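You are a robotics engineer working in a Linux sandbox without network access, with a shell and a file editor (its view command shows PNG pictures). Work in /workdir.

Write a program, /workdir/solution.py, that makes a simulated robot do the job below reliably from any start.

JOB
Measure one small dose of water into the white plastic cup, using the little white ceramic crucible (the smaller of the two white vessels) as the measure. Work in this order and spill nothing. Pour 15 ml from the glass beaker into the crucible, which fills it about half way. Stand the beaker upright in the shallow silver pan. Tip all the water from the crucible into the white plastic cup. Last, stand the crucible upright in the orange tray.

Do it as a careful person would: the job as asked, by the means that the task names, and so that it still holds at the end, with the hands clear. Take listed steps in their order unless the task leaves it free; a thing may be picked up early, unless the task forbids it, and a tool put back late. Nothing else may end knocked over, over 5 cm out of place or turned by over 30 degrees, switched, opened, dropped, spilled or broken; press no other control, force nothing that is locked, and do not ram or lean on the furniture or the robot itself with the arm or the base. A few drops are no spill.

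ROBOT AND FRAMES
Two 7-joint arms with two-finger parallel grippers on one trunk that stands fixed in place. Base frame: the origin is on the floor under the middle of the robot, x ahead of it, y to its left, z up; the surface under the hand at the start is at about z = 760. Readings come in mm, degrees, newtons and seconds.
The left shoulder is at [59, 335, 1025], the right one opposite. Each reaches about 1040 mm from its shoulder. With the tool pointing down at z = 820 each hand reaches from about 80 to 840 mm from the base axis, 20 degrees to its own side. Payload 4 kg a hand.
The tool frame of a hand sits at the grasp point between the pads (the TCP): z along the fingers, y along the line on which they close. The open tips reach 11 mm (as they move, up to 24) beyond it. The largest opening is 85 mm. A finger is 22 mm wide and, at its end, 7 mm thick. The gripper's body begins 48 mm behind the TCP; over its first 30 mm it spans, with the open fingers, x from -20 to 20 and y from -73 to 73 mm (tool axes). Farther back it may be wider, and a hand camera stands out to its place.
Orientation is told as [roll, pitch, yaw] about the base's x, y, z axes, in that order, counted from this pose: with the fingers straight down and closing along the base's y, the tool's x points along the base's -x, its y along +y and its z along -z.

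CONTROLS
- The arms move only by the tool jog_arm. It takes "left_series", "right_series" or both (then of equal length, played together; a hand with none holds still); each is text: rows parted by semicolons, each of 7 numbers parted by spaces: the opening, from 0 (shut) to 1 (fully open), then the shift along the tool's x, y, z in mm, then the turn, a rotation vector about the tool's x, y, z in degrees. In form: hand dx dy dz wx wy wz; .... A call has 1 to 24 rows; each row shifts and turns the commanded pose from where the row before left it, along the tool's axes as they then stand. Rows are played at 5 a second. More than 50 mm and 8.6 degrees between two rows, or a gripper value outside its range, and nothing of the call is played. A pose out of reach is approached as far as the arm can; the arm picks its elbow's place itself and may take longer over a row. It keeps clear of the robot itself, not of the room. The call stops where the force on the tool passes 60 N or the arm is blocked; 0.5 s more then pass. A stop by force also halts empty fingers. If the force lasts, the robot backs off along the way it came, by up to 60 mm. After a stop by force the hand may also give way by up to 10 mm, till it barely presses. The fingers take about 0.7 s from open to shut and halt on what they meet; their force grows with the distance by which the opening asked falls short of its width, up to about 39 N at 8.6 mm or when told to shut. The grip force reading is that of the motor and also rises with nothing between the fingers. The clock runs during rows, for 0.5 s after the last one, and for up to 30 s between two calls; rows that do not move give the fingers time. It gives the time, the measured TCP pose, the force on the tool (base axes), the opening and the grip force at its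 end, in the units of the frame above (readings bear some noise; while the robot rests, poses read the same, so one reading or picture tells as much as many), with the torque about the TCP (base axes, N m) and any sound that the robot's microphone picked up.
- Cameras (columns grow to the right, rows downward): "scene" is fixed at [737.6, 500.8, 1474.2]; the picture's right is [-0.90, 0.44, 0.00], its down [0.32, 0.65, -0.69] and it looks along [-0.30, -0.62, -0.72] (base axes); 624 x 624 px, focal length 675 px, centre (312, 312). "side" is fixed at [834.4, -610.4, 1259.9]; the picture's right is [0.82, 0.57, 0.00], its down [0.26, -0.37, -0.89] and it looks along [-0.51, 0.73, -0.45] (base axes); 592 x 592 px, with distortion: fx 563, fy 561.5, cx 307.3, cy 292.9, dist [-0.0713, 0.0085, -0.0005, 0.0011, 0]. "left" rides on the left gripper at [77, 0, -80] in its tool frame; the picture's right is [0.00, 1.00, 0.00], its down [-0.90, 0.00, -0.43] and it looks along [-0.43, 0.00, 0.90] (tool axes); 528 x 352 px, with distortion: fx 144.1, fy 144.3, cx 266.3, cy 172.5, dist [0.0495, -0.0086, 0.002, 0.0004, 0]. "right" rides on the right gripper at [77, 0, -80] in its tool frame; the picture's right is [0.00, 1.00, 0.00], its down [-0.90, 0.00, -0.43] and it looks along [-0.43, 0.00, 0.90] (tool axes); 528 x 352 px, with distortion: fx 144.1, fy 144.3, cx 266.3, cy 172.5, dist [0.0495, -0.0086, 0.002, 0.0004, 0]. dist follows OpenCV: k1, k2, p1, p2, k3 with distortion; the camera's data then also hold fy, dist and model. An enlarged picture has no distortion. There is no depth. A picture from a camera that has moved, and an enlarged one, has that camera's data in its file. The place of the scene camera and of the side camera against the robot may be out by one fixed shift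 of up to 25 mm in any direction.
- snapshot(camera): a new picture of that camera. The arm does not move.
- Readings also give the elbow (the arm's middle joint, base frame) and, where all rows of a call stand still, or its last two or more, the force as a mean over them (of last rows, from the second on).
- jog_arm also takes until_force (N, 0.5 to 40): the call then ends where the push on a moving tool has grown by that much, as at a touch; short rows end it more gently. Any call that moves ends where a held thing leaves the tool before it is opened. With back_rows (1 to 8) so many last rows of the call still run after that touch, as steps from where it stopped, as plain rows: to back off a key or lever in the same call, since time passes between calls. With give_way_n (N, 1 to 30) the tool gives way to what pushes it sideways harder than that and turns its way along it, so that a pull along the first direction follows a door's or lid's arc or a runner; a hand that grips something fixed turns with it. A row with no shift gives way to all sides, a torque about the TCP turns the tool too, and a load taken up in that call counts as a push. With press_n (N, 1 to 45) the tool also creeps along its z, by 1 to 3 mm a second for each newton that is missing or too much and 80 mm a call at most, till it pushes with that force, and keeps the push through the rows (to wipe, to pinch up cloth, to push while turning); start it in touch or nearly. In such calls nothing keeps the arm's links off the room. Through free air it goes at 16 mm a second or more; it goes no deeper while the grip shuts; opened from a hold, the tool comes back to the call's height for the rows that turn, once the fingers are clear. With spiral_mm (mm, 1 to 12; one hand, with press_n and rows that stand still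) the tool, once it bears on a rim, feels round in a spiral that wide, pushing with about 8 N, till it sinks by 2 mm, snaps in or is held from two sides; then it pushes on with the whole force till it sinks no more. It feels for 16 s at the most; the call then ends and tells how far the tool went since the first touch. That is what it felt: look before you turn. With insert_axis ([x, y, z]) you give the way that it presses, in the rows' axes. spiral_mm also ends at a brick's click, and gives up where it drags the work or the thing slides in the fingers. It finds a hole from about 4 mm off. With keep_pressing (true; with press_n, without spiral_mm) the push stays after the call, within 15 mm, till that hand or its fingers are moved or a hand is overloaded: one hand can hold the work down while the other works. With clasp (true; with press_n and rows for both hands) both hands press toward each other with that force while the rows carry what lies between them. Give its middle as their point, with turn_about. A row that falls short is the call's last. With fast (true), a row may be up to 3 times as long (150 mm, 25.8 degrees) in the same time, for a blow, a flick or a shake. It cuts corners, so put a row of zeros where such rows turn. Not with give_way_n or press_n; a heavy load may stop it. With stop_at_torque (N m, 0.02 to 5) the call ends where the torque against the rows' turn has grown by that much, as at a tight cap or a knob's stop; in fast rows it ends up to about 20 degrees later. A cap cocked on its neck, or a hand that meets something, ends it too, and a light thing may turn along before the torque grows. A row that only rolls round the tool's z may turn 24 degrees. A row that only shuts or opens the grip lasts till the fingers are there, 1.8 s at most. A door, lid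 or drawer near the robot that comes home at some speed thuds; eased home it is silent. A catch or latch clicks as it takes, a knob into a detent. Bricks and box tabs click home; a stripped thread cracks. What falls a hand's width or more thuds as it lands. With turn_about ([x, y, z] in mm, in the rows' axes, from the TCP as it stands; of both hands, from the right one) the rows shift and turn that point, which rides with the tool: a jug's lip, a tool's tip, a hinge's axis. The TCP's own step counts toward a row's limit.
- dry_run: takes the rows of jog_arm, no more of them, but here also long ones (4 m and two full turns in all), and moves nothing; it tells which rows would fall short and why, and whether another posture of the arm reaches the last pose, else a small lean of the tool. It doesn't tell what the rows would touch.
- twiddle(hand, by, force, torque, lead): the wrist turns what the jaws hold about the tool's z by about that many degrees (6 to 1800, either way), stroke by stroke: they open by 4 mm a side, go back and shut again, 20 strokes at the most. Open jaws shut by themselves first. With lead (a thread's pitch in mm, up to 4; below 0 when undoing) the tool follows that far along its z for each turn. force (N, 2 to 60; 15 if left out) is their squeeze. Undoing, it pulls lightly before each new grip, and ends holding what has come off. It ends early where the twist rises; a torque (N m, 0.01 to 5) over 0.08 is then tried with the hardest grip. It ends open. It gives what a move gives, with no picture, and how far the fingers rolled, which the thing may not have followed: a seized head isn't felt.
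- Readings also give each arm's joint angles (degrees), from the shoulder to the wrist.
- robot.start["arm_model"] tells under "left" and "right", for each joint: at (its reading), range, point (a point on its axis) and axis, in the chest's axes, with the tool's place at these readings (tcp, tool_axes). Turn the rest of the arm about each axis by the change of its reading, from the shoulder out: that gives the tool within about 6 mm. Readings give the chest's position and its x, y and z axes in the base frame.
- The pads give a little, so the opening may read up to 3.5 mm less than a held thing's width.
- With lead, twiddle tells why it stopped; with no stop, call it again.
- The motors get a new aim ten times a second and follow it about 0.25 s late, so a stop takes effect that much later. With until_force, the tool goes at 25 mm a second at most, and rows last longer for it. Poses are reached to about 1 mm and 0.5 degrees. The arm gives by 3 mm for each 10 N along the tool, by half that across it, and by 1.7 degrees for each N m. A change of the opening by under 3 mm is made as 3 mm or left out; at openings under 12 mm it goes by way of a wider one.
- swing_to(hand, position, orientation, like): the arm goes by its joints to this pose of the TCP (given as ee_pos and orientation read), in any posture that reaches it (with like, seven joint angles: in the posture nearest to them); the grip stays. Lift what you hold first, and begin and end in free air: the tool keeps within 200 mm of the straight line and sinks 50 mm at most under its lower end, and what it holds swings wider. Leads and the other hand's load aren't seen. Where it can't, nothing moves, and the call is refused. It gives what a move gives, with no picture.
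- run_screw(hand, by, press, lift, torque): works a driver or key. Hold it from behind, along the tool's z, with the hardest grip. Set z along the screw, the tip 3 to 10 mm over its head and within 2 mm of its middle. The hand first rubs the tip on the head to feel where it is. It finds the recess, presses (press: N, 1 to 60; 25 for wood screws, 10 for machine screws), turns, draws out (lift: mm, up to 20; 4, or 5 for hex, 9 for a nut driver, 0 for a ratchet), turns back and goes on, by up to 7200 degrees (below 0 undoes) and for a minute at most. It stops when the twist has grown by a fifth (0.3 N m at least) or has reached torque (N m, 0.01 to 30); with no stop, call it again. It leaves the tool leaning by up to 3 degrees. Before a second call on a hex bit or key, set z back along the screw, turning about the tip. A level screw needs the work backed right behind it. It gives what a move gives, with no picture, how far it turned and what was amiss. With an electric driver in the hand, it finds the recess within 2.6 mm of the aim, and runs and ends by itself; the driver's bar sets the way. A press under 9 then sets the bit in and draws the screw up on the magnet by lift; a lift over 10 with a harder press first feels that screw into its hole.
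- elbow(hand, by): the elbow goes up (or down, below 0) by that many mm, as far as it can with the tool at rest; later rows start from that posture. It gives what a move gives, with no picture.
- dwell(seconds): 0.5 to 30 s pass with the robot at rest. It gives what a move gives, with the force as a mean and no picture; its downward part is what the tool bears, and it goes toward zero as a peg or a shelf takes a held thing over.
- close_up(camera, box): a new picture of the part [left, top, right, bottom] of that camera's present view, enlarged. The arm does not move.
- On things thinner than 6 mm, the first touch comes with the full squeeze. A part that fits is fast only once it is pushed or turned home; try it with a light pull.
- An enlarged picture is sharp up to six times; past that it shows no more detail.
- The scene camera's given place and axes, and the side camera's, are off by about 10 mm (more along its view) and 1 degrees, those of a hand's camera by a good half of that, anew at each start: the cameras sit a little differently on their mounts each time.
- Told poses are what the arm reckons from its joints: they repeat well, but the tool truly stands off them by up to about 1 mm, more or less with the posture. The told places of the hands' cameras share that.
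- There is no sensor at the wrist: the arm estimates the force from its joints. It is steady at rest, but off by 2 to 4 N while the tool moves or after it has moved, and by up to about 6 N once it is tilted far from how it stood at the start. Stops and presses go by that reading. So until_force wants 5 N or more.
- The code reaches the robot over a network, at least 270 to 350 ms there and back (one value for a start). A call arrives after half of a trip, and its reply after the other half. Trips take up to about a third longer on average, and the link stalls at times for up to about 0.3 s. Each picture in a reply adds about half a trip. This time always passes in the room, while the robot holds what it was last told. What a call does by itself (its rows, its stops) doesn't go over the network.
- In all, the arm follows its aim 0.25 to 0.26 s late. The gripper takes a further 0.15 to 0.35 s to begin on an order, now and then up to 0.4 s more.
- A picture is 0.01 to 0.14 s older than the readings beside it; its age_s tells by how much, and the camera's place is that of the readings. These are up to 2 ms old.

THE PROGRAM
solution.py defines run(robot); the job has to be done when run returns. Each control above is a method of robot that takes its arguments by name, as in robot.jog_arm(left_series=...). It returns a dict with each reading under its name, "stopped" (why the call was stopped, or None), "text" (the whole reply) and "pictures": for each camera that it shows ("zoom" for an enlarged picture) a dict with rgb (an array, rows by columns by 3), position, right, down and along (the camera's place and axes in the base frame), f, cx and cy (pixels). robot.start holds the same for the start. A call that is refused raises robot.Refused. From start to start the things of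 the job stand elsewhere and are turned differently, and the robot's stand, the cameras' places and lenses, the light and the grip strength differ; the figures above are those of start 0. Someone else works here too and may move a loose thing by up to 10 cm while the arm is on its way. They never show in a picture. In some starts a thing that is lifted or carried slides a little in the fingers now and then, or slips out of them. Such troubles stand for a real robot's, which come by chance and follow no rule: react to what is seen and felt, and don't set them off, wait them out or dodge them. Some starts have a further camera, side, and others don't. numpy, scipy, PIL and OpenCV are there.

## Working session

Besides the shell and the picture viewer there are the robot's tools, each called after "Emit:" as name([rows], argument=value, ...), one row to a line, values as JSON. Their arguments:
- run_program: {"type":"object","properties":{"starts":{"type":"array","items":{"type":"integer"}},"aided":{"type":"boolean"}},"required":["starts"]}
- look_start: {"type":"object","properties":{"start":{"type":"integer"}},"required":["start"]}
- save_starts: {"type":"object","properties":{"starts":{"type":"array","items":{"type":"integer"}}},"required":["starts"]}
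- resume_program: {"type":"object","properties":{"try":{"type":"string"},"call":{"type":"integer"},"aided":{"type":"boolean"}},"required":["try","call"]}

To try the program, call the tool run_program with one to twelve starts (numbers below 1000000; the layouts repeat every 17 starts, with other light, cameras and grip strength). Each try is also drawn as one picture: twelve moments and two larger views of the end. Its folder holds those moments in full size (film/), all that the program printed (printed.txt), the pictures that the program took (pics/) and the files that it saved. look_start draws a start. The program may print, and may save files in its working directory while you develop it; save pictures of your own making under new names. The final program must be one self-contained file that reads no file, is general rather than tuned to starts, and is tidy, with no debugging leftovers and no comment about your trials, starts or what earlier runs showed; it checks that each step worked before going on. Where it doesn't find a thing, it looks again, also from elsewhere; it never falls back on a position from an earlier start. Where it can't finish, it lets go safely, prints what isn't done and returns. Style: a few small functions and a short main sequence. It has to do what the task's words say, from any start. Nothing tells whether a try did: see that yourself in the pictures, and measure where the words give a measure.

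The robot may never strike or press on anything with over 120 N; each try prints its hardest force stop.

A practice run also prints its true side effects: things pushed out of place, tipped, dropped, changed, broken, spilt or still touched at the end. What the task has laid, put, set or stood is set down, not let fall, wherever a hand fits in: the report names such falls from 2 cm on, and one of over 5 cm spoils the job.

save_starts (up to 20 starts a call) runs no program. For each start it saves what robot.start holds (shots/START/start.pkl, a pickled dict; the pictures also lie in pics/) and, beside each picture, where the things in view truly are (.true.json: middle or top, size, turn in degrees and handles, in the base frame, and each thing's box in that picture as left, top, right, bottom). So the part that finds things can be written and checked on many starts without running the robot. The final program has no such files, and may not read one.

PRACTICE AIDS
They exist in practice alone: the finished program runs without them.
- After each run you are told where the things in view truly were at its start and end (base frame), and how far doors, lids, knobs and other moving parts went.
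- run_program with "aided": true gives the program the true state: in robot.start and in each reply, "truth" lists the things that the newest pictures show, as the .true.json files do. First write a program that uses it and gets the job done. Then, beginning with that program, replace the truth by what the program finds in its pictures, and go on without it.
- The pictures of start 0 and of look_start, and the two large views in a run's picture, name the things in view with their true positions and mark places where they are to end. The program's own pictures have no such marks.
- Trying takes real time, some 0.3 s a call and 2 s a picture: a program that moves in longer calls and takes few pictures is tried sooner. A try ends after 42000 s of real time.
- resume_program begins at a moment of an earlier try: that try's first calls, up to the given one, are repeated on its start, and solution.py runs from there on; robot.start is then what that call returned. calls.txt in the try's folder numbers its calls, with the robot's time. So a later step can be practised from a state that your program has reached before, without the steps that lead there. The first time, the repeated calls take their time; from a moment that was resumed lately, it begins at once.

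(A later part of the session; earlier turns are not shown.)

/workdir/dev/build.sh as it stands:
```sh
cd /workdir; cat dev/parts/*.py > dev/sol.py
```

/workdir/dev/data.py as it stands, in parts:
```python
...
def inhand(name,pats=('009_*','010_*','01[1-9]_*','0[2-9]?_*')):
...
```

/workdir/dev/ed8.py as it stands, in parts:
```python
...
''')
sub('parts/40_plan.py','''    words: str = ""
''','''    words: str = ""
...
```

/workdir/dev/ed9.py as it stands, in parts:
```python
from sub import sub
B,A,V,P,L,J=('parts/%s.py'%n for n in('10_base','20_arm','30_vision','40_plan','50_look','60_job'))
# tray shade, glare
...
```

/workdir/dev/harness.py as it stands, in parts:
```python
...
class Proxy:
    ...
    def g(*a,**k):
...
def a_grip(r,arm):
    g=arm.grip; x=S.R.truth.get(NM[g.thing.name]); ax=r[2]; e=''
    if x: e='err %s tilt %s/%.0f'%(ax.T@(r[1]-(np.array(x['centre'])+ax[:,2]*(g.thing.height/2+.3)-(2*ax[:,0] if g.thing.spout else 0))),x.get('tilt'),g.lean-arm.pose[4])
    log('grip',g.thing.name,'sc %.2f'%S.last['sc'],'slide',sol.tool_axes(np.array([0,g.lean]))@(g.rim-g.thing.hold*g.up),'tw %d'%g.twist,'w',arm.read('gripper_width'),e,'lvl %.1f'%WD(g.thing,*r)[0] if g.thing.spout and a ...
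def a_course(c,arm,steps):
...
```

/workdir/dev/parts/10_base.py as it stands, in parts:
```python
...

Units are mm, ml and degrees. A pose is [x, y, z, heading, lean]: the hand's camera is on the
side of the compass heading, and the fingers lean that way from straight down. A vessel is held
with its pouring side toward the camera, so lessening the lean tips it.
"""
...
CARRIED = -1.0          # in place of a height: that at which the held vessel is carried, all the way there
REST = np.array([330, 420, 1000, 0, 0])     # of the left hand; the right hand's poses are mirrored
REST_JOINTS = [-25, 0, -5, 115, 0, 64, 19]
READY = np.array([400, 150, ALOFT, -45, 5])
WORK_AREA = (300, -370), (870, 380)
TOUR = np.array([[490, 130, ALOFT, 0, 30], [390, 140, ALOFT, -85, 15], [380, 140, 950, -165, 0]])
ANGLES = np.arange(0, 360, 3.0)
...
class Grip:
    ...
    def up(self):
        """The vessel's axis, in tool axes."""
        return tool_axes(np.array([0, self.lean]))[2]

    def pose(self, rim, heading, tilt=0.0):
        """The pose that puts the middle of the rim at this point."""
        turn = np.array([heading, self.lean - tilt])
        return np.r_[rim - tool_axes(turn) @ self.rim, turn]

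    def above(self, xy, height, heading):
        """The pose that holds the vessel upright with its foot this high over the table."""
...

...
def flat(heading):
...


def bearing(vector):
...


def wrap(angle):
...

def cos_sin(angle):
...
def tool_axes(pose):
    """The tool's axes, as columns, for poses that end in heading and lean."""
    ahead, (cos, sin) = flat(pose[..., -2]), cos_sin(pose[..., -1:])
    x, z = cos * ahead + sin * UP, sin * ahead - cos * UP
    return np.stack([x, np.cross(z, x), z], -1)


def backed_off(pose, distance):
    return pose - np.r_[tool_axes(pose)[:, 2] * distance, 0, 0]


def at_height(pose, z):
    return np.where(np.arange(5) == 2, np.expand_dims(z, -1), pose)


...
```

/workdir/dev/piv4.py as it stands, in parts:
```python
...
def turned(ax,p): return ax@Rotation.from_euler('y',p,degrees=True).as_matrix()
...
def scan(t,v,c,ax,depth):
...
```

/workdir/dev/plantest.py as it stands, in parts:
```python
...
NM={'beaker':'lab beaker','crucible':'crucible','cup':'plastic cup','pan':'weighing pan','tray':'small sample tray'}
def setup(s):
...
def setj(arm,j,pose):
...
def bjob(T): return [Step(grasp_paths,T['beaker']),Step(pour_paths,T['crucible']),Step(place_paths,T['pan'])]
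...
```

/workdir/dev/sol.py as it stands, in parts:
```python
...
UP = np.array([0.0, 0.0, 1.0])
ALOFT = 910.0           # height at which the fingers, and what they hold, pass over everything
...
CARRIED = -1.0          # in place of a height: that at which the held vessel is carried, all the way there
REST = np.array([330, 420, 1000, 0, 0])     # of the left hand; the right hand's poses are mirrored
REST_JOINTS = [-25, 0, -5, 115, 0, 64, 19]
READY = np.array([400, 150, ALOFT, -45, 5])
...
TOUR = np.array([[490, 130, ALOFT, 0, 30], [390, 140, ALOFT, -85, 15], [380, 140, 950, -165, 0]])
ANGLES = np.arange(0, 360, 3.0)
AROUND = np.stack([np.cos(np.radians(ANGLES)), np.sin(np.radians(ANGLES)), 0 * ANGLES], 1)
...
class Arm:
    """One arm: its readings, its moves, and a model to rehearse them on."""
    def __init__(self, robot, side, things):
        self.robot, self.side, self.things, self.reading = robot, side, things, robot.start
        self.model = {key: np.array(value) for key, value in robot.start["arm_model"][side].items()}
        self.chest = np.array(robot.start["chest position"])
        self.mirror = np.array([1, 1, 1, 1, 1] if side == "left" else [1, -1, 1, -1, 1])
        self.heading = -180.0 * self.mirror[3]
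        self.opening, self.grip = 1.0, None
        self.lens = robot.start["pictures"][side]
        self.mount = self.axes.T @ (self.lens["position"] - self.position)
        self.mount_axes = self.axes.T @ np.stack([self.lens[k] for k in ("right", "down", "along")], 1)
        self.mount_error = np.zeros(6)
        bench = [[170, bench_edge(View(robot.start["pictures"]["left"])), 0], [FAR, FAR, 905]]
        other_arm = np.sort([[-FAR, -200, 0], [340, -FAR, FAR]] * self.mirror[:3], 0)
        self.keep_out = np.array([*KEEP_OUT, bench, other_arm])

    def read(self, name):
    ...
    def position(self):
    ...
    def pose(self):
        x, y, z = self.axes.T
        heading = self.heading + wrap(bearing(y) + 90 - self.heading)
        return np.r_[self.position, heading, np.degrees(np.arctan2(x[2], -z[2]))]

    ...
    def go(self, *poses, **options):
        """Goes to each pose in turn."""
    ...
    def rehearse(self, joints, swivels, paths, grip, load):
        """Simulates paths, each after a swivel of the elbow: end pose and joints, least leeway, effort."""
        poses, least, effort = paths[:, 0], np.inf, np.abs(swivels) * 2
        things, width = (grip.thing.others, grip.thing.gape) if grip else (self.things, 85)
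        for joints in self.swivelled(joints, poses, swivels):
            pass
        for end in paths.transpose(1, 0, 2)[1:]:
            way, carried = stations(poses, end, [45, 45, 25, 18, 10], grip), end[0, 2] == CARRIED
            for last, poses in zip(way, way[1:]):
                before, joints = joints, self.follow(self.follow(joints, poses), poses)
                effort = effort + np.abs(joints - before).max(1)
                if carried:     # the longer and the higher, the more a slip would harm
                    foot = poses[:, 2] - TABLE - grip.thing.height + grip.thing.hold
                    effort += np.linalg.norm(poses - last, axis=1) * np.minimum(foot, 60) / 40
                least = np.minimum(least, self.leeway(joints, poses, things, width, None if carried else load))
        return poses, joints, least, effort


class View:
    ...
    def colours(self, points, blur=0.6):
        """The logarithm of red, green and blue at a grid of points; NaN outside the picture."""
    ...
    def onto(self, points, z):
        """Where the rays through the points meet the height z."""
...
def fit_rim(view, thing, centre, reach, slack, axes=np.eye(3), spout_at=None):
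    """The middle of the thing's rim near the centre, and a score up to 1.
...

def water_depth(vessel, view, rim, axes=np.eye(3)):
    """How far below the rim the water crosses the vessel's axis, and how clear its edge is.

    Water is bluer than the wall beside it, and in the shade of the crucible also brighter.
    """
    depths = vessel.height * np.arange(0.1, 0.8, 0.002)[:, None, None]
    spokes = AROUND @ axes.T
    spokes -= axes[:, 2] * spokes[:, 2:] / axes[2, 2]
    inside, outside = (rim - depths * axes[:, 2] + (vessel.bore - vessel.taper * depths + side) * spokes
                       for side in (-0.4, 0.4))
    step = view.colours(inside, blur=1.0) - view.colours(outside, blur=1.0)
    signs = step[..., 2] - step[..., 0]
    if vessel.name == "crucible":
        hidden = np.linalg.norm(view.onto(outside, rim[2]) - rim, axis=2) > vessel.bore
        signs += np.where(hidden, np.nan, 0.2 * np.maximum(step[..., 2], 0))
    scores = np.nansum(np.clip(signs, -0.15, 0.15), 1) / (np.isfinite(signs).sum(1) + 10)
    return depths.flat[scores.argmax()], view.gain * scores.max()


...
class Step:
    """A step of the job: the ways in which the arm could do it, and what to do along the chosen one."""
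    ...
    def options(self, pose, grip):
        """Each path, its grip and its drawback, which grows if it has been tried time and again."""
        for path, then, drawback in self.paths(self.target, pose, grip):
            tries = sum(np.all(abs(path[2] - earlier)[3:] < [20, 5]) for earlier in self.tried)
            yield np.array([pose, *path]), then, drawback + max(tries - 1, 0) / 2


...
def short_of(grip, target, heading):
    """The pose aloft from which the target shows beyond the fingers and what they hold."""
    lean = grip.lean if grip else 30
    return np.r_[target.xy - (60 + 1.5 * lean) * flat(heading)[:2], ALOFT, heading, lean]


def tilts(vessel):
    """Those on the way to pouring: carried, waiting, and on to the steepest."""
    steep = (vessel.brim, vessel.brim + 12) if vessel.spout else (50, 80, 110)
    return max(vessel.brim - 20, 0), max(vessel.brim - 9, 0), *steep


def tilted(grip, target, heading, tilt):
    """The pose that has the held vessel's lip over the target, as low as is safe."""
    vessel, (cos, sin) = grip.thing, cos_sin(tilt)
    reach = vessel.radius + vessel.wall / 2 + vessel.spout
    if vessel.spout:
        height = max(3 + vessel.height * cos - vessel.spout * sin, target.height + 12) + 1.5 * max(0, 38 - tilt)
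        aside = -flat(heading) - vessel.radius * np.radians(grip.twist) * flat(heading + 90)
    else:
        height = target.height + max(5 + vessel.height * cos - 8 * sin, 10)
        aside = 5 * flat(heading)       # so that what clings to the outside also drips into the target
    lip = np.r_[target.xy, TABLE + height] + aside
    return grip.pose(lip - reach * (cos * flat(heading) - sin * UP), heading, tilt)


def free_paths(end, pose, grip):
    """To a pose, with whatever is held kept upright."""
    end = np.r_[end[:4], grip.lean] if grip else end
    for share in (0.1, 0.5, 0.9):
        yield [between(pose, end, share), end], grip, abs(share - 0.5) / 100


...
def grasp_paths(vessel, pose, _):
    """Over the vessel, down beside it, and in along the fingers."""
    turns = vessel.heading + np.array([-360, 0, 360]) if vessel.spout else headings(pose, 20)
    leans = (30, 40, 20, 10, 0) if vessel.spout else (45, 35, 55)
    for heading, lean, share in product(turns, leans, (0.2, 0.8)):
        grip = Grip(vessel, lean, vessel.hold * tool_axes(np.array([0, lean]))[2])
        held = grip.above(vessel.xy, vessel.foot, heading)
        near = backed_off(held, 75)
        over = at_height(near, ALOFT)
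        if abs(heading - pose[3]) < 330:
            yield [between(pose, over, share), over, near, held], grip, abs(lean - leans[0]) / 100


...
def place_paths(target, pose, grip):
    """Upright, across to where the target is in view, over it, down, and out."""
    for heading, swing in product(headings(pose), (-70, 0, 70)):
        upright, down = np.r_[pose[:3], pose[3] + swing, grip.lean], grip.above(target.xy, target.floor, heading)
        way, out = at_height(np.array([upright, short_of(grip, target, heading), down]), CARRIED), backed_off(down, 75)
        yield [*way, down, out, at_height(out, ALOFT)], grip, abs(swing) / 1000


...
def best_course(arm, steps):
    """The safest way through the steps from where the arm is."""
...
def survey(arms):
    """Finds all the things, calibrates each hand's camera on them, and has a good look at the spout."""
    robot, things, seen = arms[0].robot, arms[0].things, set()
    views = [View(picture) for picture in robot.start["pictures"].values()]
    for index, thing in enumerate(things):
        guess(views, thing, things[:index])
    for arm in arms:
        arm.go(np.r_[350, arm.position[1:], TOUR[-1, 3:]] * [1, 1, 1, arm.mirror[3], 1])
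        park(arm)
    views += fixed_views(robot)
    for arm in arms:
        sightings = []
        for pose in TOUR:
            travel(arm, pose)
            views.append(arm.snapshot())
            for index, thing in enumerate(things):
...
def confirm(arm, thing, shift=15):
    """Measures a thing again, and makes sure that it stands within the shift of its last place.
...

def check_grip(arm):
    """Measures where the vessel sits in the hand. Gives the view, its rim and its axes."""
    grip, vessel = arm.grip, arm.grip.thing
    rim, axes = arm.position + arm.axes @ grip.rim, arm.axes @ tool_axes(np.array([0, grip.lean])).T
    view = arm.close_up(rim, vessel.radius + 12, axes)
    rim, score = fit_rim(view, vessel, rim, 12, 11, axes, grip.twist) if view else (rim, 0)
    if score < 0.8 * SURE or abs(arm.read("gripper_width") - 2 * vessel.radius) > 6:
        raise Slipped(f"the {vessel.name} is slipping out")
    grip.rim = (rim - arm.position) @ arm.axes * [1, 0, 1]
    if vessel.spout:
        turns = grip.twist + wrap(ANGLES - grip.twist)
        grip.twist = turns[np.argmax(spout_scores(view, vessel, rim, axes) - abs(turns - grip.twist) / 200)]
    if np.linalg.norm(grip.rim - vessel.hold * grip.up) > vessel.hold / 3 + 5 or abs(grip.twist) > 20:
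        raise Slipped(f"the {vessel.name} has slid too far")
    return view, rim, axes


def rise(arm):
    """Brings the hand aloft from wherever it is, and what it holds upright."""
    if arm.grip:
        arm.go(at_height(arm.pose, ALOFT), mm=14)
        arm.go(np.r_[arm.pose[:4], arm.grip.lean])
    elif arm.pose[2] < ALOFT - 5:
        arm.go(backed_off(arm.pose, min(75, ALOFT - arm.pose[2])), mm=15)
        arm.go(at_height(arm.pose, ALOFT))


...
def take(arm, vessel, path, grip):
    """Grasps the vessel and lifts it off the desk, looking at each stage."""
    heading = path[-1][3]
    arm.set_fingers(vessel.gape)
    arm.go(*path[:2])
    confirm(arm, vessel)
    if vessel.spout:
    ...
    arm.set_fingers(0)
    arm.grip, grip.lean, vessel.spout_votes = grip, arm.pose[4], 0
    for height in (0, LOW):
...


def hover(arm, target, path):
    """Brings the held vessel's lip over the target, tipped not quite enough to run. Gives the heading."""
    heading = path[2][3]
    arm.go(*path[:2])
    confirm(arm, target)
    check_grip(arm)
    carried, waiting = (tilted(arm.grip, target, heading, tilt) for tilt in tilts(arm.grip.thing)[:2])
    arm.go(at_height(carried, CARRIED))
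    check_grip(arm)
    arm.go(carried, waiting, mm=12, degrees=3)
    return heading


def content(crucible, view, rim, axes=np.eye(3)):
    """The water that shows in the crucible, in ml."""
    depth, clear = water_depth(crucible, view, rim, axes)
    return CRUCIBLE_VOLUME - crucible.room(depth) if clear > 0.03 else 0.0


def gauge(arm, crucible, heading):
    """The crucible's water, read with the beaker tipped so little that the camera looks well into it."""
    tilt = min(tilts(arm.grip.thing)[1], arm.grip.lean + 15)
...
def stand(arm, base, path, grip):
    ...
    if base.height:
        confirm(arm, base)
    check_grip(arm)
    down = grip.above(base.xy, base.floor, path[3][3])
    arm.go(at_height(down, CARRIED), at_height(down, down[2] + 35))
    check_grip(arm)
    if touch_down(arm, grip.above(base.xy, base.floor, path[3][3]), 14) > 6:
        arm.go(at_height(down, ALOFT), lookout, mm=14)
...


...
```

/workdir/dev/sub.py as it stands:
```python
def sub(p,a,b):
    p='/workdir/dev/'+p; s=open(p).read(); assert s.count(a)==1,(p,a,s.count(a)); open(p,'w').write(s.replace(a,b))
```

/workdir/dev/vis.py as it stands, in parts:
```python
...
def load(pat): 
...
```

```bash
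cd /workdir/dev; cat > piv8.py <<'EOF'
from data import *
from multiprocessing import Pool
from piv4 import scan,turned,PS
def one(x):
    v,t,ax=x['v'],x['t'],x['ax']
    c,sc=fit_rim(v,t,x['guess'],12,11,ax,0); s=scan(t,v,c,ax,x['depth']); p=PS[np.nanmean(s[:,40:81],1).argmax()]
    c2,sc=fit_rim(v,t,x['guess'],12,11,turned(ax,p),0); s2=scan(t,v,c2,ax,x['depth'])
    return x['f'],x['lean'],np.degrees(np.arccos(ax[2,2])),x['tt'],s,s2,x['depth']
def gen():
    for x in inhand('beaker',('019_*','02*')):
        d=x.pop('d'); x['tt']=d['truth'][NM['beaker']]['tilt']; D=d['ctx']['thing']['depths']
        if len(D)<1 or D==[40] or x['ax'][2,2]<.82: continue
        x['depth']=np.median(D); yield x
if __name__=='__main__':
    with Pool(2) as p: R=list(p.imap(one,gen(),4))
    pickle.dump(R,open('/tmp/piv8.pkl','wb')); print(len(R))
EOF
time python3 piv8.py; cat > piv9.py <<'EOF'
import pickle,numpy as np,warnings; warnings.simplefilter('ignore')
PS=np.arange(-12,8.1,.25); R=pickle.load(open('/tmp/piv8.pkl','rb'))
for lo,hi in((40,81),(30,91),(20,101)):
  for k in(4,5):
    out=[]
    for r in R:
        f,lean,cmd,tt=r[:4]; true=(tt-cmd) if cmd>10 else -abs(tt-cmd)*(abs(tt-cmd)>1.4)
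        if not np.isfinite(true): continue
        s=np.nanmean(r[k][:,lo:hi],1); out.append((cmd>10,true,PS[s.argmax()],s.max()))
    o=np.array(out); print(lo,hi,k,end=': ')
    for a in(0,1):
        for b in(0,1):
            m=(o[:,0]==a)&((abs(o[:,1])>1.4)==b); e=o[m,2]-o[m,1]
            print('%s%s n%d'%('UT'[a],'0p'[b],m.sum()),np.round(np.percentile(e,[0,10,50,90,100]),1),end=' ')
    print()
EOF
python3 piv9.py
```

```text
297
40 81 4: U0 n190 [-6.  -0.8 -0.2  0.2  1.5] Up n36 [-1.2 -0.4  0.8  1.8  2.3] T0 n59 [-12.   -2.1   0.1   1.2   2.2] Tp n11 [-1.1 -0.8  1.   1.7  1.7] 
40 81 5: U0 n190 [-5.2 -0.8 -0.2  0.2  4. ] Up n36 [-1.5 -1.1 -0.2  0.6  1.1] T0 n59 [-12.4  -2.    0.1   1.4   2.9] Tp n11 [-2.1 -0.6 -0.1  0.7  1. ] 
30 91 4: U0 n190 [-6.2 -0.8 -0.2  0.2  1.8] Up n36 [-1.2 -0.4  0.8  1.7  2.3] T0 n59 [-12.   -1.6   0.2   1.3   3.1] Tp n11 [-1.1 -0.8  1.   1.7  1.7] 
30 91 5: U0 n190 [-5.  -0.8 -0.2  0.2  4. ] Up n36 [-1.7 -1.1 -0.2  0.6  1.1] T0 n59 [-12.4  -1.4   0.2   1.5   3.1] Tp n11 [-2.1 -0.6 -0.3  0.7  1. ] 
20 101 4: U0 n190 [-6.2 -0.8 -0.2  0.2  1.8] Up n36 [-1.2 -0.4  0.8  1.7  2.1] T0 n59 [-12.   -1.8   0.1   1.3   6. ] Tp n11 [-1.1 -0.8  1.   1.7  1.7] 
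20 101 5: U0 n190 [-4.8 -0.8 -0.2  0.2  8. ] Up n36 [-1.5 -1.1 -0.2  0.6  0.9] T0 n59 [-12.4  -2.    0.2   1.4   2.7] Tp n11 [-2.1 -0.6 -0.3  0.4  1. ] 
real	1m17.276s
user	2m23.411s
sys	0m8.275s
```

```bash
cd /workdir/dev; cat > piv10.py <<'EOF'
import pickle,numpy as np,warnings; warnings.simplefilter('ignore')
PS=np.arange(-12,8.1,.25); R=pickle.load(open('/tmp/piv8.pkl','rb'))
for r in R:
    f,lean,cmd,tt=r[:4]; true=(tt-cmd) if cmd>10 else -abs(tt-cmd)*(abs(tt-cmd)>1.4)
    s=np.nanmean(r[4][:,40:81],1); p=PS[s.argmax()]; n=s[abs(PS)<=1].max()
    if abs(p-true)>1.4 or (cmd>10 and abs(true)>1.4): print(f[:26],'L%.0f T%.0f true %.1f est %.1f pk %.0f near %.0f D%.1f'%(lean,cmd,true,p,s.max()*1000,n*1000,r[6]))
print(np.percentile([np.nanmean(r[4][:,40:81],1).max()*1000 for r in R],[0,5,25,50,75]))
EOF
python3 piv10.py
```

```text
019_start110/p082_measu_ri L30 T30 true -0.4 est 1.2 pk 33 near 33 D45.6
019_start117/p080_measu_ri L10 T0 true -0.0 est -1.8 pk 70 near 58 D44.8
020_start103/p099_measu_ri L0 T0 true -0.0 est -6.0 pk 93 near 7 D45.0
020_start103/p108_measu_ri L0 T0 true -0.0 est -1.8 pk 91 near 76 D49.0
020_start103/p116_stand_ri L0 T0 true -0.0 est 1.5 pk 79 near 65 D50.4
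020_start103/p119_stand_ri L0 T0 true -0.0 est 1.5 pk 69 near 60 D50.4
020_start117/p080_measu_ri L10 T0 true -0.0 est -2.0 pk 68 near 46 D45.0
020_start117/p082_measu_ri L10 T30 true -0.6 est 1.0 pk 29 near 29 D45.0
020_start121/p163_stand_ri L30 T0 true -4.9 est -3.0 pk 117 near 18 D49.8
020_start123/p083_measu_le L40 T30 true -1.7 est -0.8 pk 85 near 85 D45.0
020_start123/p107_stand_le L40 T0 true -4.8 est -3.2 pk 114 near 11 D49.3
021_start103/p094_measu_ri L-0 T15 true 0.5 est -3.0 pk 70 near 10 D47.4
021_start103/p101_measu_ri L-0 T15 true 0.4 est -6.2 pk 68 near 3 D47.4
021_start103/p108_measu_ri L-0 T15 true 0.2 est -9.8 pk 57 near 2 D47.4
021_start103/p115_measu_ri L-0 T15 true -0.0 est -12.0 pk 16 near 5 D47.4
021_start103/p129_measu_ri L-0 T15 true 0.3 est -4.5 pk 3 near 2 D47.4
021_start128/p081_measu_ri L30 T30 true 0.4 est -2.2 pk 11 near 3 D45.5
021_start21/p129_take_left L20 T0 true -0.0 est -2.8 pk 88 near 25 D45.0
021_start21/p131_take_left L20 T0 true -0.0 est -2.8 pk 89 near 28 D45.2
021_start21/p137_measu_lef L20 T0 true -0.0 est -2.8 pk 95 near 31 D45.3
021_start21/p139_measu_lef L20 T30 true -0.5 est -2.0 pk 54 near 24 D45.3
021_start21/p151_measu_lef L20 T35 true -0.7 est -2.5 pk 52 near 7 D47.1
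021_start21/p173_stand_lef L20 T0 true -0.0 est -3.2 pk 118 near 14 D49.7
021_start21/p176_stand_lef L20 T0 true -0.0 est -3.2 pk 117 near 13 D49.7
023_start102/p034_measu_le L20 T30 true -0.3 est -2.2 pk 14 near 5 D45.8
023_start110/p028_measu_ri L34 T30 true -3.1 est -3.0 pk 53 near 7 D45.4
023_start114/p030_measu_le L43 T30 true -3.6 est -2.5 pk 98 near 10 D44.8
023_start114/p082_stand_le L33 T0 true -6.6 est -4.2 pk 110 near 3 D51.5
023_start114/p085_stand_le L33 T0 true -5.8 est -4.2 pk 135 near 3 D51.5
023_start116/p031_measu_ri L30 T30 true 0.1 est 2.2 pk 23 near 7 D45.4
023_start120/p034_measu_ri L4 T29 true -3.3 est -4.0 pk 75 near 2 D44.5
023_start120/p039_measu_ri L4 T19 true -2.9 est -4.0 pk 82 near 4 D44.5
023_start120/p046_measu_ri L4 T19 true -3.9 est -4.8 pk 81 near 3 D44.5
023_start120/p053_measu_ri L4 T19 true -3.9 est -2.8 pk 75 near 12 D46.7
023_start120/p060_measu_ri L4 T19 true -3.7 est -2.2 pk 77 near 26 D48.2
023_start122/p028_measu_ri L44 T0 true -3.9 est -2.5 pk 108 near 37 D45.0
023_start122/p030_measu_ri L44 T29 true -3.4 est -2.5 pk 98 near 18 D45.0
023_start129/p030_measu_le L33 T0 true -3.5 est -2.0 pk 84 near 54 D45.6
023_start129/p032_measu_le L33 T30 true -3.9 est -2.2 pk 58 near 13 D45.6
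023_start129/p074_stand_le L33 T0 true -4.7 est -3.0 pk 129 near 19 D49.9
023_start129/p106_stand_le L33 T0 true -3.8 est -2.2 pk 114 near 58 D50.5
023_start131/p030_measu_le L44 T29 true -6.4 est -4.8 pk 84 near 19 D45.0
023_start131/p075_stand_le L44 T0 true -6.7 est -4.8 pk 94 near 1 D49.1
023_start131/p078_stand_le L44 T0 true -6.5 est -4.8 pk 100 near 1 D49.1
023_start131/p104_take_lef L30 T0 true -0.0 est -1.5 pk 80 near 68 D49.1
023_start131/p112_stand_le L34 T0 true -3.6 est -2.0 pk 88 near 44 D51.1
023_start131/p115_stand_le L34 T0 true -3.9 est -2.2 pk 97 near 47 D51.1
[  2.52074718  27.26890221  73.3804245   90.02915192 112.74733734]
```

```bash
cd /workdir/dev; cp -r parts parts_023; cat > ed10.py <<'EOF'
from sub import sub
B,A,V,P,L,J=['parts/%s.py'%n for n in('10_base','20_arm','30_vision','40_plan','50_look','60_job')]
sub(B,'''Units are mm, ml and degrees. A pose is [x, y, z, heading, lean]: the hand's camera is on the
side of the compass heading, and the fingers lean that way from straight down. A vessel is held
with its pouring side toward the camera, so lessening the lean tips it.''',
'''Units are mm, ml and degrees. A pose is [x, y, z, heading, lean, bank]: the hand's camera is on the
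side of the compass heading, the fingers lean that way from straight down, and the bank raises one
finger over the other. A vessel is held with its pouring side toward the camera, so lessening the
lean tips it.''')
sub(B,'[330, 420, 1000, 0, 0])     #','[330, 420, 1000, 0, 0, 0])      #')
sub(B,'[400, 150, ALOFT, -45, 5]','[400, 150, ALOFT, -45, 5, 0]')
sub(B,'[[490, 130, ALOFT, 0, 30], [390, 140, ALOFT, -85, 15], [380, 140, 950, -165, 0]]','[[490, 130, ALOFT, 0, 30, 0], [390, 140, ALOFT, -85, 15, 0], [380, 140, 950, -165, 0, 0]]')
sub(B,'return tool_axes(np.array([0, self.lean]))[2]','return upright_axes(self.lean)[:, 2]')
sub(B,'''        """The pose that puts the middle of the rim at this point."""
        turn = np.array([heading, self.lean - tilt])
        return np.r_[rim - tool_axes(turn) @ self.rim, turn]''',
'''        """The pose that puts the middle of the rim at this point, with the vessel tipped toward its spout."""
        tip = Rotation.from_rotvec(tilt * flat(heading + self.twist + 90), degrees=True)
        axes = tip.as_matrix() @ tool_axes(np.array([heading, self.lean, 0]))
        return np.r_[rim - axes @ self.rim, tool_angles(axes, heading)]''')
sub(B,'''    """The tool's axes, as columns, for poses that end in heading and lean."""
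    ahead, (cos, sin) = flat(pose[..., -2]), cos_sin(pose[..., -1:])
    x, z = cos * ahead + sin * UP, sin * ahead - cos * UP
    return np.stack([x, np.cross(z, x), z], -1)
''','''    """The tool's axes, as columns, for poses that end in heading, lean and bank."""
    ahead, (cos, sin), (level, bank) = flat(pose[..., -3]), cos_sin(pose[..., -2:-1]), cos_sin(pose[..., -1:])
    up = level * UP + bank * flat(pose[..., -3] + 90)
    x, z = cos * ahead + sin * up, sin * ahead - cos * up
    return np.stack([x, np.cross(z, x), z], -1)


def tool_angles(axes, near):
    """Heading, lean and bank of these axes; the heading within half a turn of the one given."""
    x, y, z = axes.T
    return np.r_[near + wrap(bearing(y) + 90 - near), np.degrees([np.arctan2(x[2], -z[2]), np.arcsin(y[2])])]


def upright_axes(lean):
    """In tool axes, those of a vessel that is upright at this lean."""
    return np.swapaxes(tool_axes(np.multiply.outer(lean, [0, 1, 0])), -1, -2)
''')
sub(B,'* distance, 0, 0]','* distance, 0, 0, 0]')
sub(B,'np.arange(5) == 2','np.arange(6) == 2')
sub(A,'np.array([1, 1, 1, 1, 1] if side == "left" else [1, -1, 1, -1, 1])','np.array([1, 1 if side == "left" else -1] * 3)')
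sub(A,'''        x, y, z = self.axes.T
        heading = self.heading + wrap(bearing(y) + 90 - self.heading)
        return np.r_[self.position, heading, np.degrees(np.arctan2(x[2], -z[2]))]''','''        return np.r_[self.position, tool_angles(self.axes, self.heading)]''')
sub(A,'[45, 45, 25, 18, 10]','[45, 45, 25, 18, 10, 10]')
sub(P,'abs(path[2] - earlier)[3:] <','abs(path[2] - earlier)[3:5] <')
sub(P,'ALOFT, heading, lean]','ALOFT, heading, lean, 0]')
sub(P,'max(vessel.brim - 20, 0)','max(vessel.brim - 25, 0)')
sub(P,'''    vessel, (cos, sin) = grip.thing, cos_sin(tilt)
''','''    vessel, ahead, (cos, sin) = grip.thing, flat(heading + grip.twist), cos_sin(tilt)
''')
sub(P,'aside = -flat(heading) - vessel.radius * np.radians(grip.twist) * flat(heading + 90)','beyond = -1')
sub(P,'aside = 5 * flat(heading)       #','beyond = 5      #')
sub(P,'''TABLE + height] + aside
    return grip.pose(lip - reach * (cos * flat(heading) - sin * UP), heading, tilt)''','''TABLE + height] + beyond * ahead
    return grip.pose(lip - reach * (cos * ahead - sin * UP), heading, tilt)''')
sub(P,'np.r_[end[:4], grip.lean] if','np.r_[end[:4], grip.lean, 0] if')
sub(P,'vessel.hold * tool_axes(np.array([0, lean]))[2]','vessel.hold * upright_axes(lean)[:, 2]')
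sub(P,'''        upright, down = np.r_[pose[:3], pose[3] + swing, grip.lean], grip.above(target.xy, target.floor, heading)
''','''        upright, down = np.r_[pose[:3], pose[3] + swing, grip.lean, 0], grip.above(target.xy, target.floor, heading)
''')
sub(L,'np.r_[350, arm.position[1:], TOUR[-1, 3:]] * [1, 1, 1, arm.mirror[3], 1]','np.r_[350, arm.position[1:], (TOUR[-1] * arm.mirror)[3:]]')
sub(L,'arm.axes @ tool_axes(np.array([0, grip.lean])).T','arm.axes @ upright_axes(grip.lean)')
s=open(V).read(); i=s.index('def water_depth')
open(V,'w').write(s[:i]+'''def water_signs(vessel, view, rim, axes, depth):
    """For each of the ANGLES, how much the water's edge seems to lie where it would at this depth and tilt.

    Water is bluer than the wall beside it, and in the shade of the crucible also brighter.
    """
    spokes, axis = AROUND @ np.swapaxes(axes, -1, -2), axes[..., None, :, 2]
    spokes -= axis * spokes[..., 2:] / axis[..., 2:]
    inside, outside = (rim - depth * axis + (vessel.bore - vessel.taper * depth + side) * spokes
                       for side in (-0.4, 0.4))
    step = view.colours(inside, blur=1.0) - view.colours(outside, blur=1.0)
    signs = step[..., 2] - step[..., 0]
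    if vessel.name == "crucible":
        hidden = np.linalg.norm(view.onto(outside, rim[2]) - rim, axis=2) > vessel.bore
        signs += np.where(hidden, np.nan, 0.2 * np.maximum(step[..., 2], 0))
    return view.gain * np.clip(signs, -0.15, 0.15)


def water_depth(vessel, view, rim, axes=np.eye(3)):
    """How far below the rim the water crosses the vessel's axis, and how clear its edge is."""
    depths = vessel.height * np.arange(0.1, 0.8, 0.002)
    signs = water_signs(vessel, view, rim, axes, depths[:, None, None])
    scores = np.nansum(signs, 1) / (np.isfinite(signs).sum(1) + 10)
    return depths[scores.argmax()], scores.max()


''')
s=open(L).read().rstrip('\n')
open(L,'w').write(s+'''


def check_swing(arm):
    """Checks the grip, and sees by the water's edge on its back wall whether the beaker has swung in it."""
    grip, swings = arm.grip, np.arange(-9, 9.1, 0.25)
    for doubt in (1.5, 0):
        view, rim, _ = check_grip(arm)
        if not grip.thing.spout:
            return
        signs = water_signs(grip.thing, view, rim, arm.axes @ upright_axes(grip.lean + swings), grip.thing.depth)
        scores = np.nan_to_num(signs[:, abs(ANGLES - 180) <= 60]).mean(1)
        if scores.max() < max(0.045, doubt * scores[abs(swings) <= 1].max()):
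            return
        grip.lean += swings[scores.argmax()]


''')
sub(J,'arm.go(np.r_[arm.pose[:4], arm.grip.lean])','arm.go(np.r_[arm.pose[:4], arm.grip.lean, 0])')
sub(J,'arm.grip, grip.lean, vessel.spout_votes = grip, arm.pose[4], 0','arm.grip, grip.lean, vessel.spout_votes, vessel.depths = grip, arm.pose[4], 0, [vessel.depth]')
s=open(J).read(); i=s.index('def hover'); j=s.index('def content')
open(J,'w').write(s[:i]+'''def hover(arm, target, path):
    """Carries the vessel till its lip is over the target, beginning to tip it. Gives the heading."""
    heading = path[2][3]
    arm.go(*path[:2])
    confirm(arm, target)
    check_swing(arm)
    arm.go(at_height(tilted(arm.grip, target, heading, tilts(arm.grip.thing)[0]), CARRIED))
    check_swing(arm)
    return heading


def poise(arm, target, heading, shift):
    """Tips the vessel not quite enough to run, and sees to its grip and its aim."""
    for tilt, check in zip(tilts(arm.grip.thing), (check_swing, check_grip)):
        arm.go(tilted(arm.grip, target, heading, tilt), mm=12, degrees=3)
        check(arm)
    confirm(arm, target, shift)
    arm.go(tilted(arm.grip, target, heading, tilt), mm=5)


'''+s[j:])
sub(J,'''        check_grip(arm)
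        arm.go(tilted(grip, crucible, heading, tilts(beaker)[1]), mm=8, degrees=3)
        confirm(arm, crucible, shift=3)
''','''        poise(arm, crucible, heading, shift=3)
''')
sub(J,'''        check_grip(arm)
        confirm(arm, cup, shift=6)
        curve = [tilted(grip, cup, heading, tilt) for tilt in tilts(crucible)[1:]]
        arm.go(curve[0], mm=5)
''','''        poise(arm, cup, heading, shift=6)
        curve = [tilted(grip, cup, heading, tilt) for tilt in tilts(crucible)[1:]]
''')
sub(J,'''        confirm(arm, base)
    check_grip(arm)
    down = grip.above(base.xy, base.floor, path[3][3])
    arm.go(at_height(down, CARRIED), at_height(down, down[2] + 35))
    check_grip(arm)
''','''        confirm(arm, base)
    check_swing(arm)
    down = grip.above(base.xy, base.floor, path[3][3])
    arm.go(at_height(down, CARRIED), at_height(down, down[2] + 35))
    check_swing(arm)
''')
EOF
python3 ed10.py; sh build.sh; grep -n "tool_axes(np.array(\[0\|mirror\[3\], 1\]" *.py | grep -v "^ed\|^sol" | cut -c1-150; cat plantest.py; tail -5 plan3.py
```

```text
c132.py:6:    side=d['kw']['camera']; (lean,rim),err=c['grip'],c['err']; t=mk()['crucible']; p,R=stateaxes(d,side); ax=R@tool_axes(np.array([0,lean]))
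collect.py:34:        g=a.grip; up=-tool_axes(np.array([0,g.lean]))[2]*-1; c=a.axes.T@(np.array(R.truth[NM[g.thing.name]]['centre'])-a.position)+up*g.
data.py:18:        t=mk()[name]; p,R=stateaxes(d,side); ax=R@tool_axes(np.array([0,lean])).T
harness.py:62:    log('grip',g.thing.name,'sc %.2f'%S.last['sc'],'slide',sol.tool_axes(np.array([0,g.lean]))@(g.rim-g.thing.hold*g.up),'tw %d'%g.twist
harness.py:91:            arm.go(np.r_[350, arm.position[1:], sol.TOUR[-1, 3:]] * [1, 1, 1, arm.mirror[3], 1]); sol.park(arm)
inh.py:13:        p,R=stateaxes(d,side); lean,rim=d['grip']; ax=R@tool_axes(np.array([0,lean])).T
inh2.py:11:            t=mk()[name]; p,R=stateaxes(d,side); lean,rim=d['grip']; ax=R@tool_axes(np.array([0,lean])).T
lvl2.py:14:            p,R=stateaxes(d,side); lean,rim=d['grip']; ax=R@tool_axes(np.array([0,lean])).T
ov2.py:7:        p,R=pose(d,side); lean,rim=d['grip']; V=R@tool_axes(np.array([0,lean])).T; t=mk()[name]
ov3.py:7:    p,R=stateaxes(d,side); lean,rim=d['grip']; ax=R@tool_axes(np.array([0,lean])).T
plandiag.py:20:            load=np.array([grip.rim - depths * tool_axes(np.array([0, grip.lean]))[2]]),v.radius+4,[t for t in others if t is not targe
prof3.py:7:        p,R=pose(d,side); V=R@tool_axes(np.array([0,d['grip'][0]])).T if 'near' not in n else Rotation.from_euler('z',tru(d,name).heading,d
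vis4.py:11:        p,R=pose(d,side); lean,rim=d['grip']; V=R@tool_axes(np.array([0,lean])).T; t=mk()[name]
vis5.py:8:        p,R=pose(d,side); lean,rim=d['grip']; V=R@tool_axes(np.array([0,lean])).T; t=mk()[name]
vis6.py:9:        else: p,R=pose(d,side); V=R@tool_axes(np.array([0,d['grip'][0]])).T
import sys,pickle,time; sys.path.insert(0,'/workdir/dev')
from sol import *
from geo import truth
np.set_printoptions(suppress=True,precision=0,linewidth=200)
class R: pass
def mk():
    return dict(tray=Thing('tray',3,24,2,4,half=(53.5,33.5)),beaker=Thing('beaker',34.5,95,1.7,spout=3.7,bore=33,hold=27,lift=14,depths=[40]),pan=Thing('pan',44.3,15,0.7,4),cup=Thing('cup',31.6,61,0.8),crucible=Thing('crucible',20.15,40,1.4,bore=17.95,taper=.115,hold=9,lift=120,depths=[11]))
NM={'beaker':'lab beaker','crucible':'crucible','cup':'plastic cup','pan':'weighing pan','tray':'small sample tray'}
def setup(s):
    r=R(); r.start=pickle.load(open(f'/workdir/shots/{s}/start.pkl','rb')); T=mk(); tr=truth(s)
    for k,t in T.items(): t.xy=np.array(tr[NM[k]]['centre'][:2]); t.heading=wrap(tr[NM[k]]['yaw']+180)
    for t in T.values(): t.others=[o for o in T.values() if o is not t]
    return r,T
def setj(arm,j,pose):
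    arm.reading=dict(arm.reading); s=arm.side
    arm.reading[s+'_joint angles']=j; arm.reading[s+'_ee_pos']=pose[:3]; arm.heading=pose[3]
    arm.reading[s+'_orientation']=Rotation.from_matrix(tool_axes(pose)*[-1,1,-1]).as_euler('xyz',degrees=True)
def put(arm,pose):
    j=arm.read('joint angles')[None]; j,l,t=arm.rehearse(j,np.zeros(1),np.array([[arm.pose,pose]]),[]); setj(arm,j[0],pose); return l[0]
def toured(r,T,side):
    a=Arm(r,side,list(T.values())); l=[]; setj(a,np.array(REST_JOINTS,float),REST*a.mirror*1.)
    for p in [*TOUR,REST]:
        c=best_course(a,[Step(free_paths,p*a.mirror)]); setj(a,c.joints,c.pose); l+=['%.0f(%d)'%(c.leeway,c.legs[0][0])]
    return a,' '.join(l)+str(c.joints)
def desc(c): return 'cost %.2f lee %.0f lean %d '%(c.cost,c.leeway,c.grip.lean)+' '.join('(%d h%d)'%(l,p[-1][3]) for l,p,g in c.legs)
def bjob(T): return [Step(grasp_paths,T['beaker']),Step(pour_paths,T['crucible']),Step(place_paths,T['pan'])]
def cjob(T): return [Step(grasp_paths,T['crucible']),Step(pour_paths,T['cup']),Step(place_paths,T['tray'])]
if __name__=='__main__':
  for s in range(17):
    r,T=setup(s); T['beaker'].depths=[45]; t0=time.time(); (L,l1),(Rt,l2)=toured(r,T,'left'),toured(r,T,'right')
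    c=[best_course(a,[Step(free_paths,READY*a.mirror)]+bjob(T)) for a in (L,Rt)]; T['beaker'].xy=T['pan'].xy; T['crucible'].depths=[12]
    c+=[best_course(a,[Step(free_paths,READY*a.mirror)]+cjob(T)) for a in (L,Rt)]
    print(s,l1,l2,'| bL %.0f bR'%c[0].leeway,desc(c[1]),'| cL',desc(c[2]),'cR %.0f'%c[3].leeway,'%.0fs'%(time.time()-t0),flush=True)
        k=[best_course(a,[Step(free_paths,READY*a.mirror)]+cjob(T)) for a in (L,Rt)]; b=min(k,key=lambda c:c.cost); out+=['LR'[b is k[1]],desc(b),'|']
    return s,out
if __name__=='__main__':
    with Pool(2) as p:
        for s,o in p.imap(one,range(17)): print(s,*o,flush=True)
```

```bash
cd /workdir/dev; python3 - <<'EOF'
from sub import sub
sub('data.py','R@tool_axes(np.array([0,lean])).T','R@upright_axes(lean)')
sub('harness.py','sol.tool_axes(np.array([0,g.lean]))@','sol.upright_axes(g.lean).T@')
sub('harness.py',"'tw %d'%g.twist,","'tw %d L%.1f'%(g.twist,g.lean),")
sub('harness.py',"x.get('tilt'),g.lean-arm.pose[4])","x.get('tilt'),np.degrees(np.arccos(min(1,ax[2,2]))))")
sub('harness.py',"np.r_[350, arm.position[1:], sol.TOUR[-1, 3:]] * [1, 1, 1, arm.mirror[3], 1]","np.r_[350, arm.position[1:], (sol.TOUR[-1]*arm.mirror)[3:]]")
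EOF
cat plan3.py | head -12; time python3 plan3.py
```

```text
from plantest import *
from multiprocessing import Pool
def one(s):
    r,T=setup(s); L,Rt=(Arm(r,k,list(T.values())) for k in('left','right'))
    for a in(L,Rt): setj(a,np.array(REST_JOINTS,float),REST*a.mirror*1.)
    T['beaker'].xy=T['pan'].xy; T['beaker'].foot=4; out=[]
    if s in (2,8,16): T['crucible'].xy=free_spot(T['crucible'], [480, -60], 100, ((440, -150), (560, 50))).xy
    for lift in (120,10):
        T['crucible'].lift=lift
        k=[best_course(a,[Step(free_paths,READY*a.mirror)]+cjob(T)) for a in (L,Rt)]; b=min(k,key=lambda c:c.cost); out+=['LR'[b is k[1]],desc(b),'|']
    return s,out
if __name__=='__main__':
0 L cost 1.86 lee 11 lean 45 (0 h-45) (0 h-95) (0 h-110) (20 h40) | L cost 1.75 lee 8 lean 45 (0 h-45) (0 h-95) (0 h-95) (0 h40) |
1 L cost 1.46 lee 13 lean 45 (0 h-45) (0 h65) (0 h80) (20 h-40) | L cost 1.64 lee 10 lean 35 (0 h-45) (0 h65) (0 h-100) (0 h-55) |
2 L cost 1.50 lee 14 lean 35 (0 h-45) (0 h5) (0 h65) (0 h80) | L cost 1.50 lee 9 lean 35 (0 h-45) (0 h5) (-20 h35) (0 h80) |
3 R cost 1.58 lee 12 lean 45 (0 h45) (20 h-5) (20 h-50) (0 h25) | L cost 1.99 lee 7 lean 45 (0 h-45) (-40 h5) (0 h65) (0 h5) |
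4 L cost 1.43 lee 14 lean 35 (0 h-45) (0 h-115) (0 h-85) (0 h-115) | L cost 1.46 lee 13 lean 35 (0 h-45) (0 h-115) (0 h-85) (0 h-115) |
5 L cost 1.49 lee 12 lean 45 (0 h-45) (-20 h5) (-20 h65) (0 h50) | L cost 1.76 lee 11 lean 35 (0 h-45) (0 h-55) (0 h-130) (0 h50) |
6 L cost 2.06 lee 12 lean 35 (0 h-45) (0 h-75) (0 h-120) (-20 h14) | L cost 2.35 lee 1 lean 35 (0 h-45) (0 h-75) (-20 h-90) (0 h-120) |
7 L cost 1.93 lee 7 lean 35 (0 h-45) (0 h-115) (0 h-145) (0 h-55) | L cost 2.36 lee 1 lean 35 (0 h-45) (0 h-115) (0 h-115) (0 h-70) |
8 R cost 1.69 lee 8 lean 45 (0 h45) (0 h95) (0 h170) (0 h110) | R cost 1.56 lee 8 lean 45 (0 h45) (0 h95) (0 h170) (0 h110) |
9 L cost 5.91 lee -5 lean 35 (0 h-45) (0 h-35) (0 h-110) (20 h40) | L cost 14.34 lee -22 lean 35 (0 h-45) (0 h-35) (20 h-95) (20 h10) |
10 L cost 1.46 lee 14 lean 45 (0 h-45) (0 h-95) (0 h-110) (0 h-65) | L cost 1.83 lee 6 lean 35 (0 h-45) (0 h-75) (0 h-150) (0 h-75) |
11 L cost 3.20 lee -2 lean 35 (0 h-45) (0 h25) (20 h-125) (0 h-65) | L cost 9.92 lee -13 lean 45 (0 h-45) (0 h45) (-20 h165) (20 h-15) |
12 L cost 1.42 lee 13 lean 45 (0 h-45) (-20 h5) (0 h50) (0 h-10) | L cost 1.40 lee 14 lean 35 (0 h-45) (0 h5) (-20 h35) (0 h-10) |
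13 L cost 1.49 lee 9 lean 35 (0 h-45) (0 h25) (-20 h40) (0 h-5) | L cost 1.48 lee 9 lean 35 (0 h-45) (0 h25) (-20 h40) (0 h-5) |
14 L cost 1.63 lee 13 lean 35 (0 h-45) (0 h-95) (-20 h25) (-20 h-5) | L cost 1.89 lee 7 lean 35 (0 h-45) (0 h-95) (20 h25) (0 h10) |
15 L cost 2.25 lee 2 lean 35 (0 h-45) (0 h-35) (0 h-125) (0 h-110) | L cost 7.65 lee -9 lean 35 (0 h-45) (0 h-75) (20 h-90) (0 h-105) |
16 L cost 1.47 lee 14 lean 45 (0 h-45) (0 h-135) (0 h-120) (0 h-75) | L cost 1.47 lee 14 lean 35 (0 h-45) (0 h-75) (0 h-135) (0 h-75) |
real	4m25.786s
user	8m5.064s
sys	0m8.837s
```

```bash
cd /workdir/dev; cat > plan4.py <<'EOF'
from plan3 import *
import sol
def tilts20(vessel):
    steep = (vessel.brim, vessel.brim + 12) if vessel.spout else (50, 80, 110)
    return max(vessel.brim - 20, 0), max(vessel.brim - 9, 0), *steep
sol.tilts=tilts20
with Pool(2) as p:
    for s,o in p.imap(one,(9,11,15,6)): print(s,*o,flush=True)
EOF
python3 plan4.py; grep -h "plan" ../runs/022_start145/ev.txt ../runs/022_start147/ev.txt | tail -12; cat ../solution.py
```

```text
9 L cost 2.35 lee 4 lean 35 (0 h-45) (0 h-75) (0 h-105) (0 h44) | L cost 13.95 lee -21 lean 35 (0 h-45) (0 h-35) (20 h-95) (20 h10) |
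11 L cost 1.99 lee 4 lean 35 (0 h-45) (0 h25) (0 h-110) (0 h-65) | L cost 9.89 lee -13 lean 45 (0 h-45) (0 h45) (-20 h165) (-20 h-15) |
15 L cost 2.09 lee 7 lean 35 (0 h-45) (0 h-35) (-20 h-110) (0 h-110) | L cost 7.55 lee -9 lean 35 (0 h-45) (0 h-75) (20 h-90) (0 h-105) |
6 L cost 1.98 lee 12 lean 35 (0 h-45) (0 h-75) (0 h-105) (-20 h14) | L cost 1.84 lee 7 lean 35 (0 h-45) (0 h-135) (20 h-90) (0 h-120) |
import sys; sys.path.insert(0,'/workdir/dev')
from harness import rungrep: ../runs/022_start145/ev.txt: No such file or directory
grep: ../runs/022_start147/ev.txt: No such file or directory
```

```bash
cd /workdir/dev; python3 - <<'EOF'
from sub import sub
sub('parts/40_plan.py','return max(vessel.brim - 25, 0), max(vessel.brim - 9, 0), *steep','return vessel.brim / 2, max(vessel.brim - 9, vessel.brim / 2), *steep')
EOF
sh build.sh; cat > plan5.py <<'EOF'
from plan3 import *
import sol
T0=sol.tilts
def tilts20(vessel):
    steep = (vessel.brim, vessel.brim + 12) if vessel.spout else (50, 80, 110)
    return max(vessel.brim - 20, 0), max(vessel.brim - 9, 0), *steep
def two(s):
    r,T=setup(s); L,Rt=(Arm(r,k,list(T.values())) for k in('left','right')); out=[]
    for a in(L,Rt): setj(a,np.array(REST_JOINTS,float),REST*a.mirror*1.)
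    T['beaker'].depths=[45]
    for sol.tilts in(T0,tilts20):
        k=[best_course(a,[Step(free_paths,READY*a.mirror)]+bjob(T)) for a in (L,Rt)]; b=min(k,key=lambda c:c.cost); out+=['LR'[b is k[1]],'%.1f/%.0f L%d'%(b.cost,b.leeway,b.grip.lean),'|']
    sol.tilts=T0
    if s in(9,11,15,6,7): out+=[x[:26] for x in one(s)[1]]
    return s,out
with Pool(2) as p:
    for s,o in p.imap(two,range(17)): print(s,*o,flush=True)
EOF
python3 plan5.py
```

```text
0 L 1.0/22 L20 | L 1.0/22 L20 |
1 R 1.2/18 L30 | R 1.2/17 L30 |
2 R 217.9/-373 L10 | R 469.6/-862 L0 |
3 R 1.0/27 L40 | R 1.0/27 L40 |
4 L 0.9/25 L30 | L 0.9/25 L30 |
5 R 1.0/16 L30 | R 1.0/16 L30 |
6 L 0.8/28 L30 | L 0.9/28 L30 | L cost 1.98 lee 12 lean 35 ( | L cost 1.81 lee 12 lean 35 ( |
7 R 1.0/10 L30 | R 1.0/14 L40 | L cost 1.84 lee 12 lean 35 ( | L cost 1.83 lee 11 lean 35 ( |
8 R 0.6/29 L30 | R 0.6/29 L30 |
9 R 1.3/9 L20 | R 1.3/9 L20 | L cost 2.04 lee 10 lean 35 ( | L cost 13.46 lee -20 lean 35 |
10 L 0.8/28 L40 | L 0.8/22 L30 |
11 L 1.0/14 L30 | L 1.1/19 L30 | L cost 1.92 lee 7 lean 35 (0 | L cost 9.89 lee -13 lean 45  |
12 L 0.8/26 L40 | L 0.9/19 L30 |
13 L 1.1/21 L20 | L 1.1/21 L20 |
14 R 1.1/18 L20 | R 1.1/18 L20 |
15 R 1.8/10 L10 | R 1.8/10 L10 | L cost 1.87 lee 12 lean 35 ( | L cost 7.54 lee -9 lean 35 ( |
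16 R 1.7/11 L10 | R 1.7/11 L10 |
```

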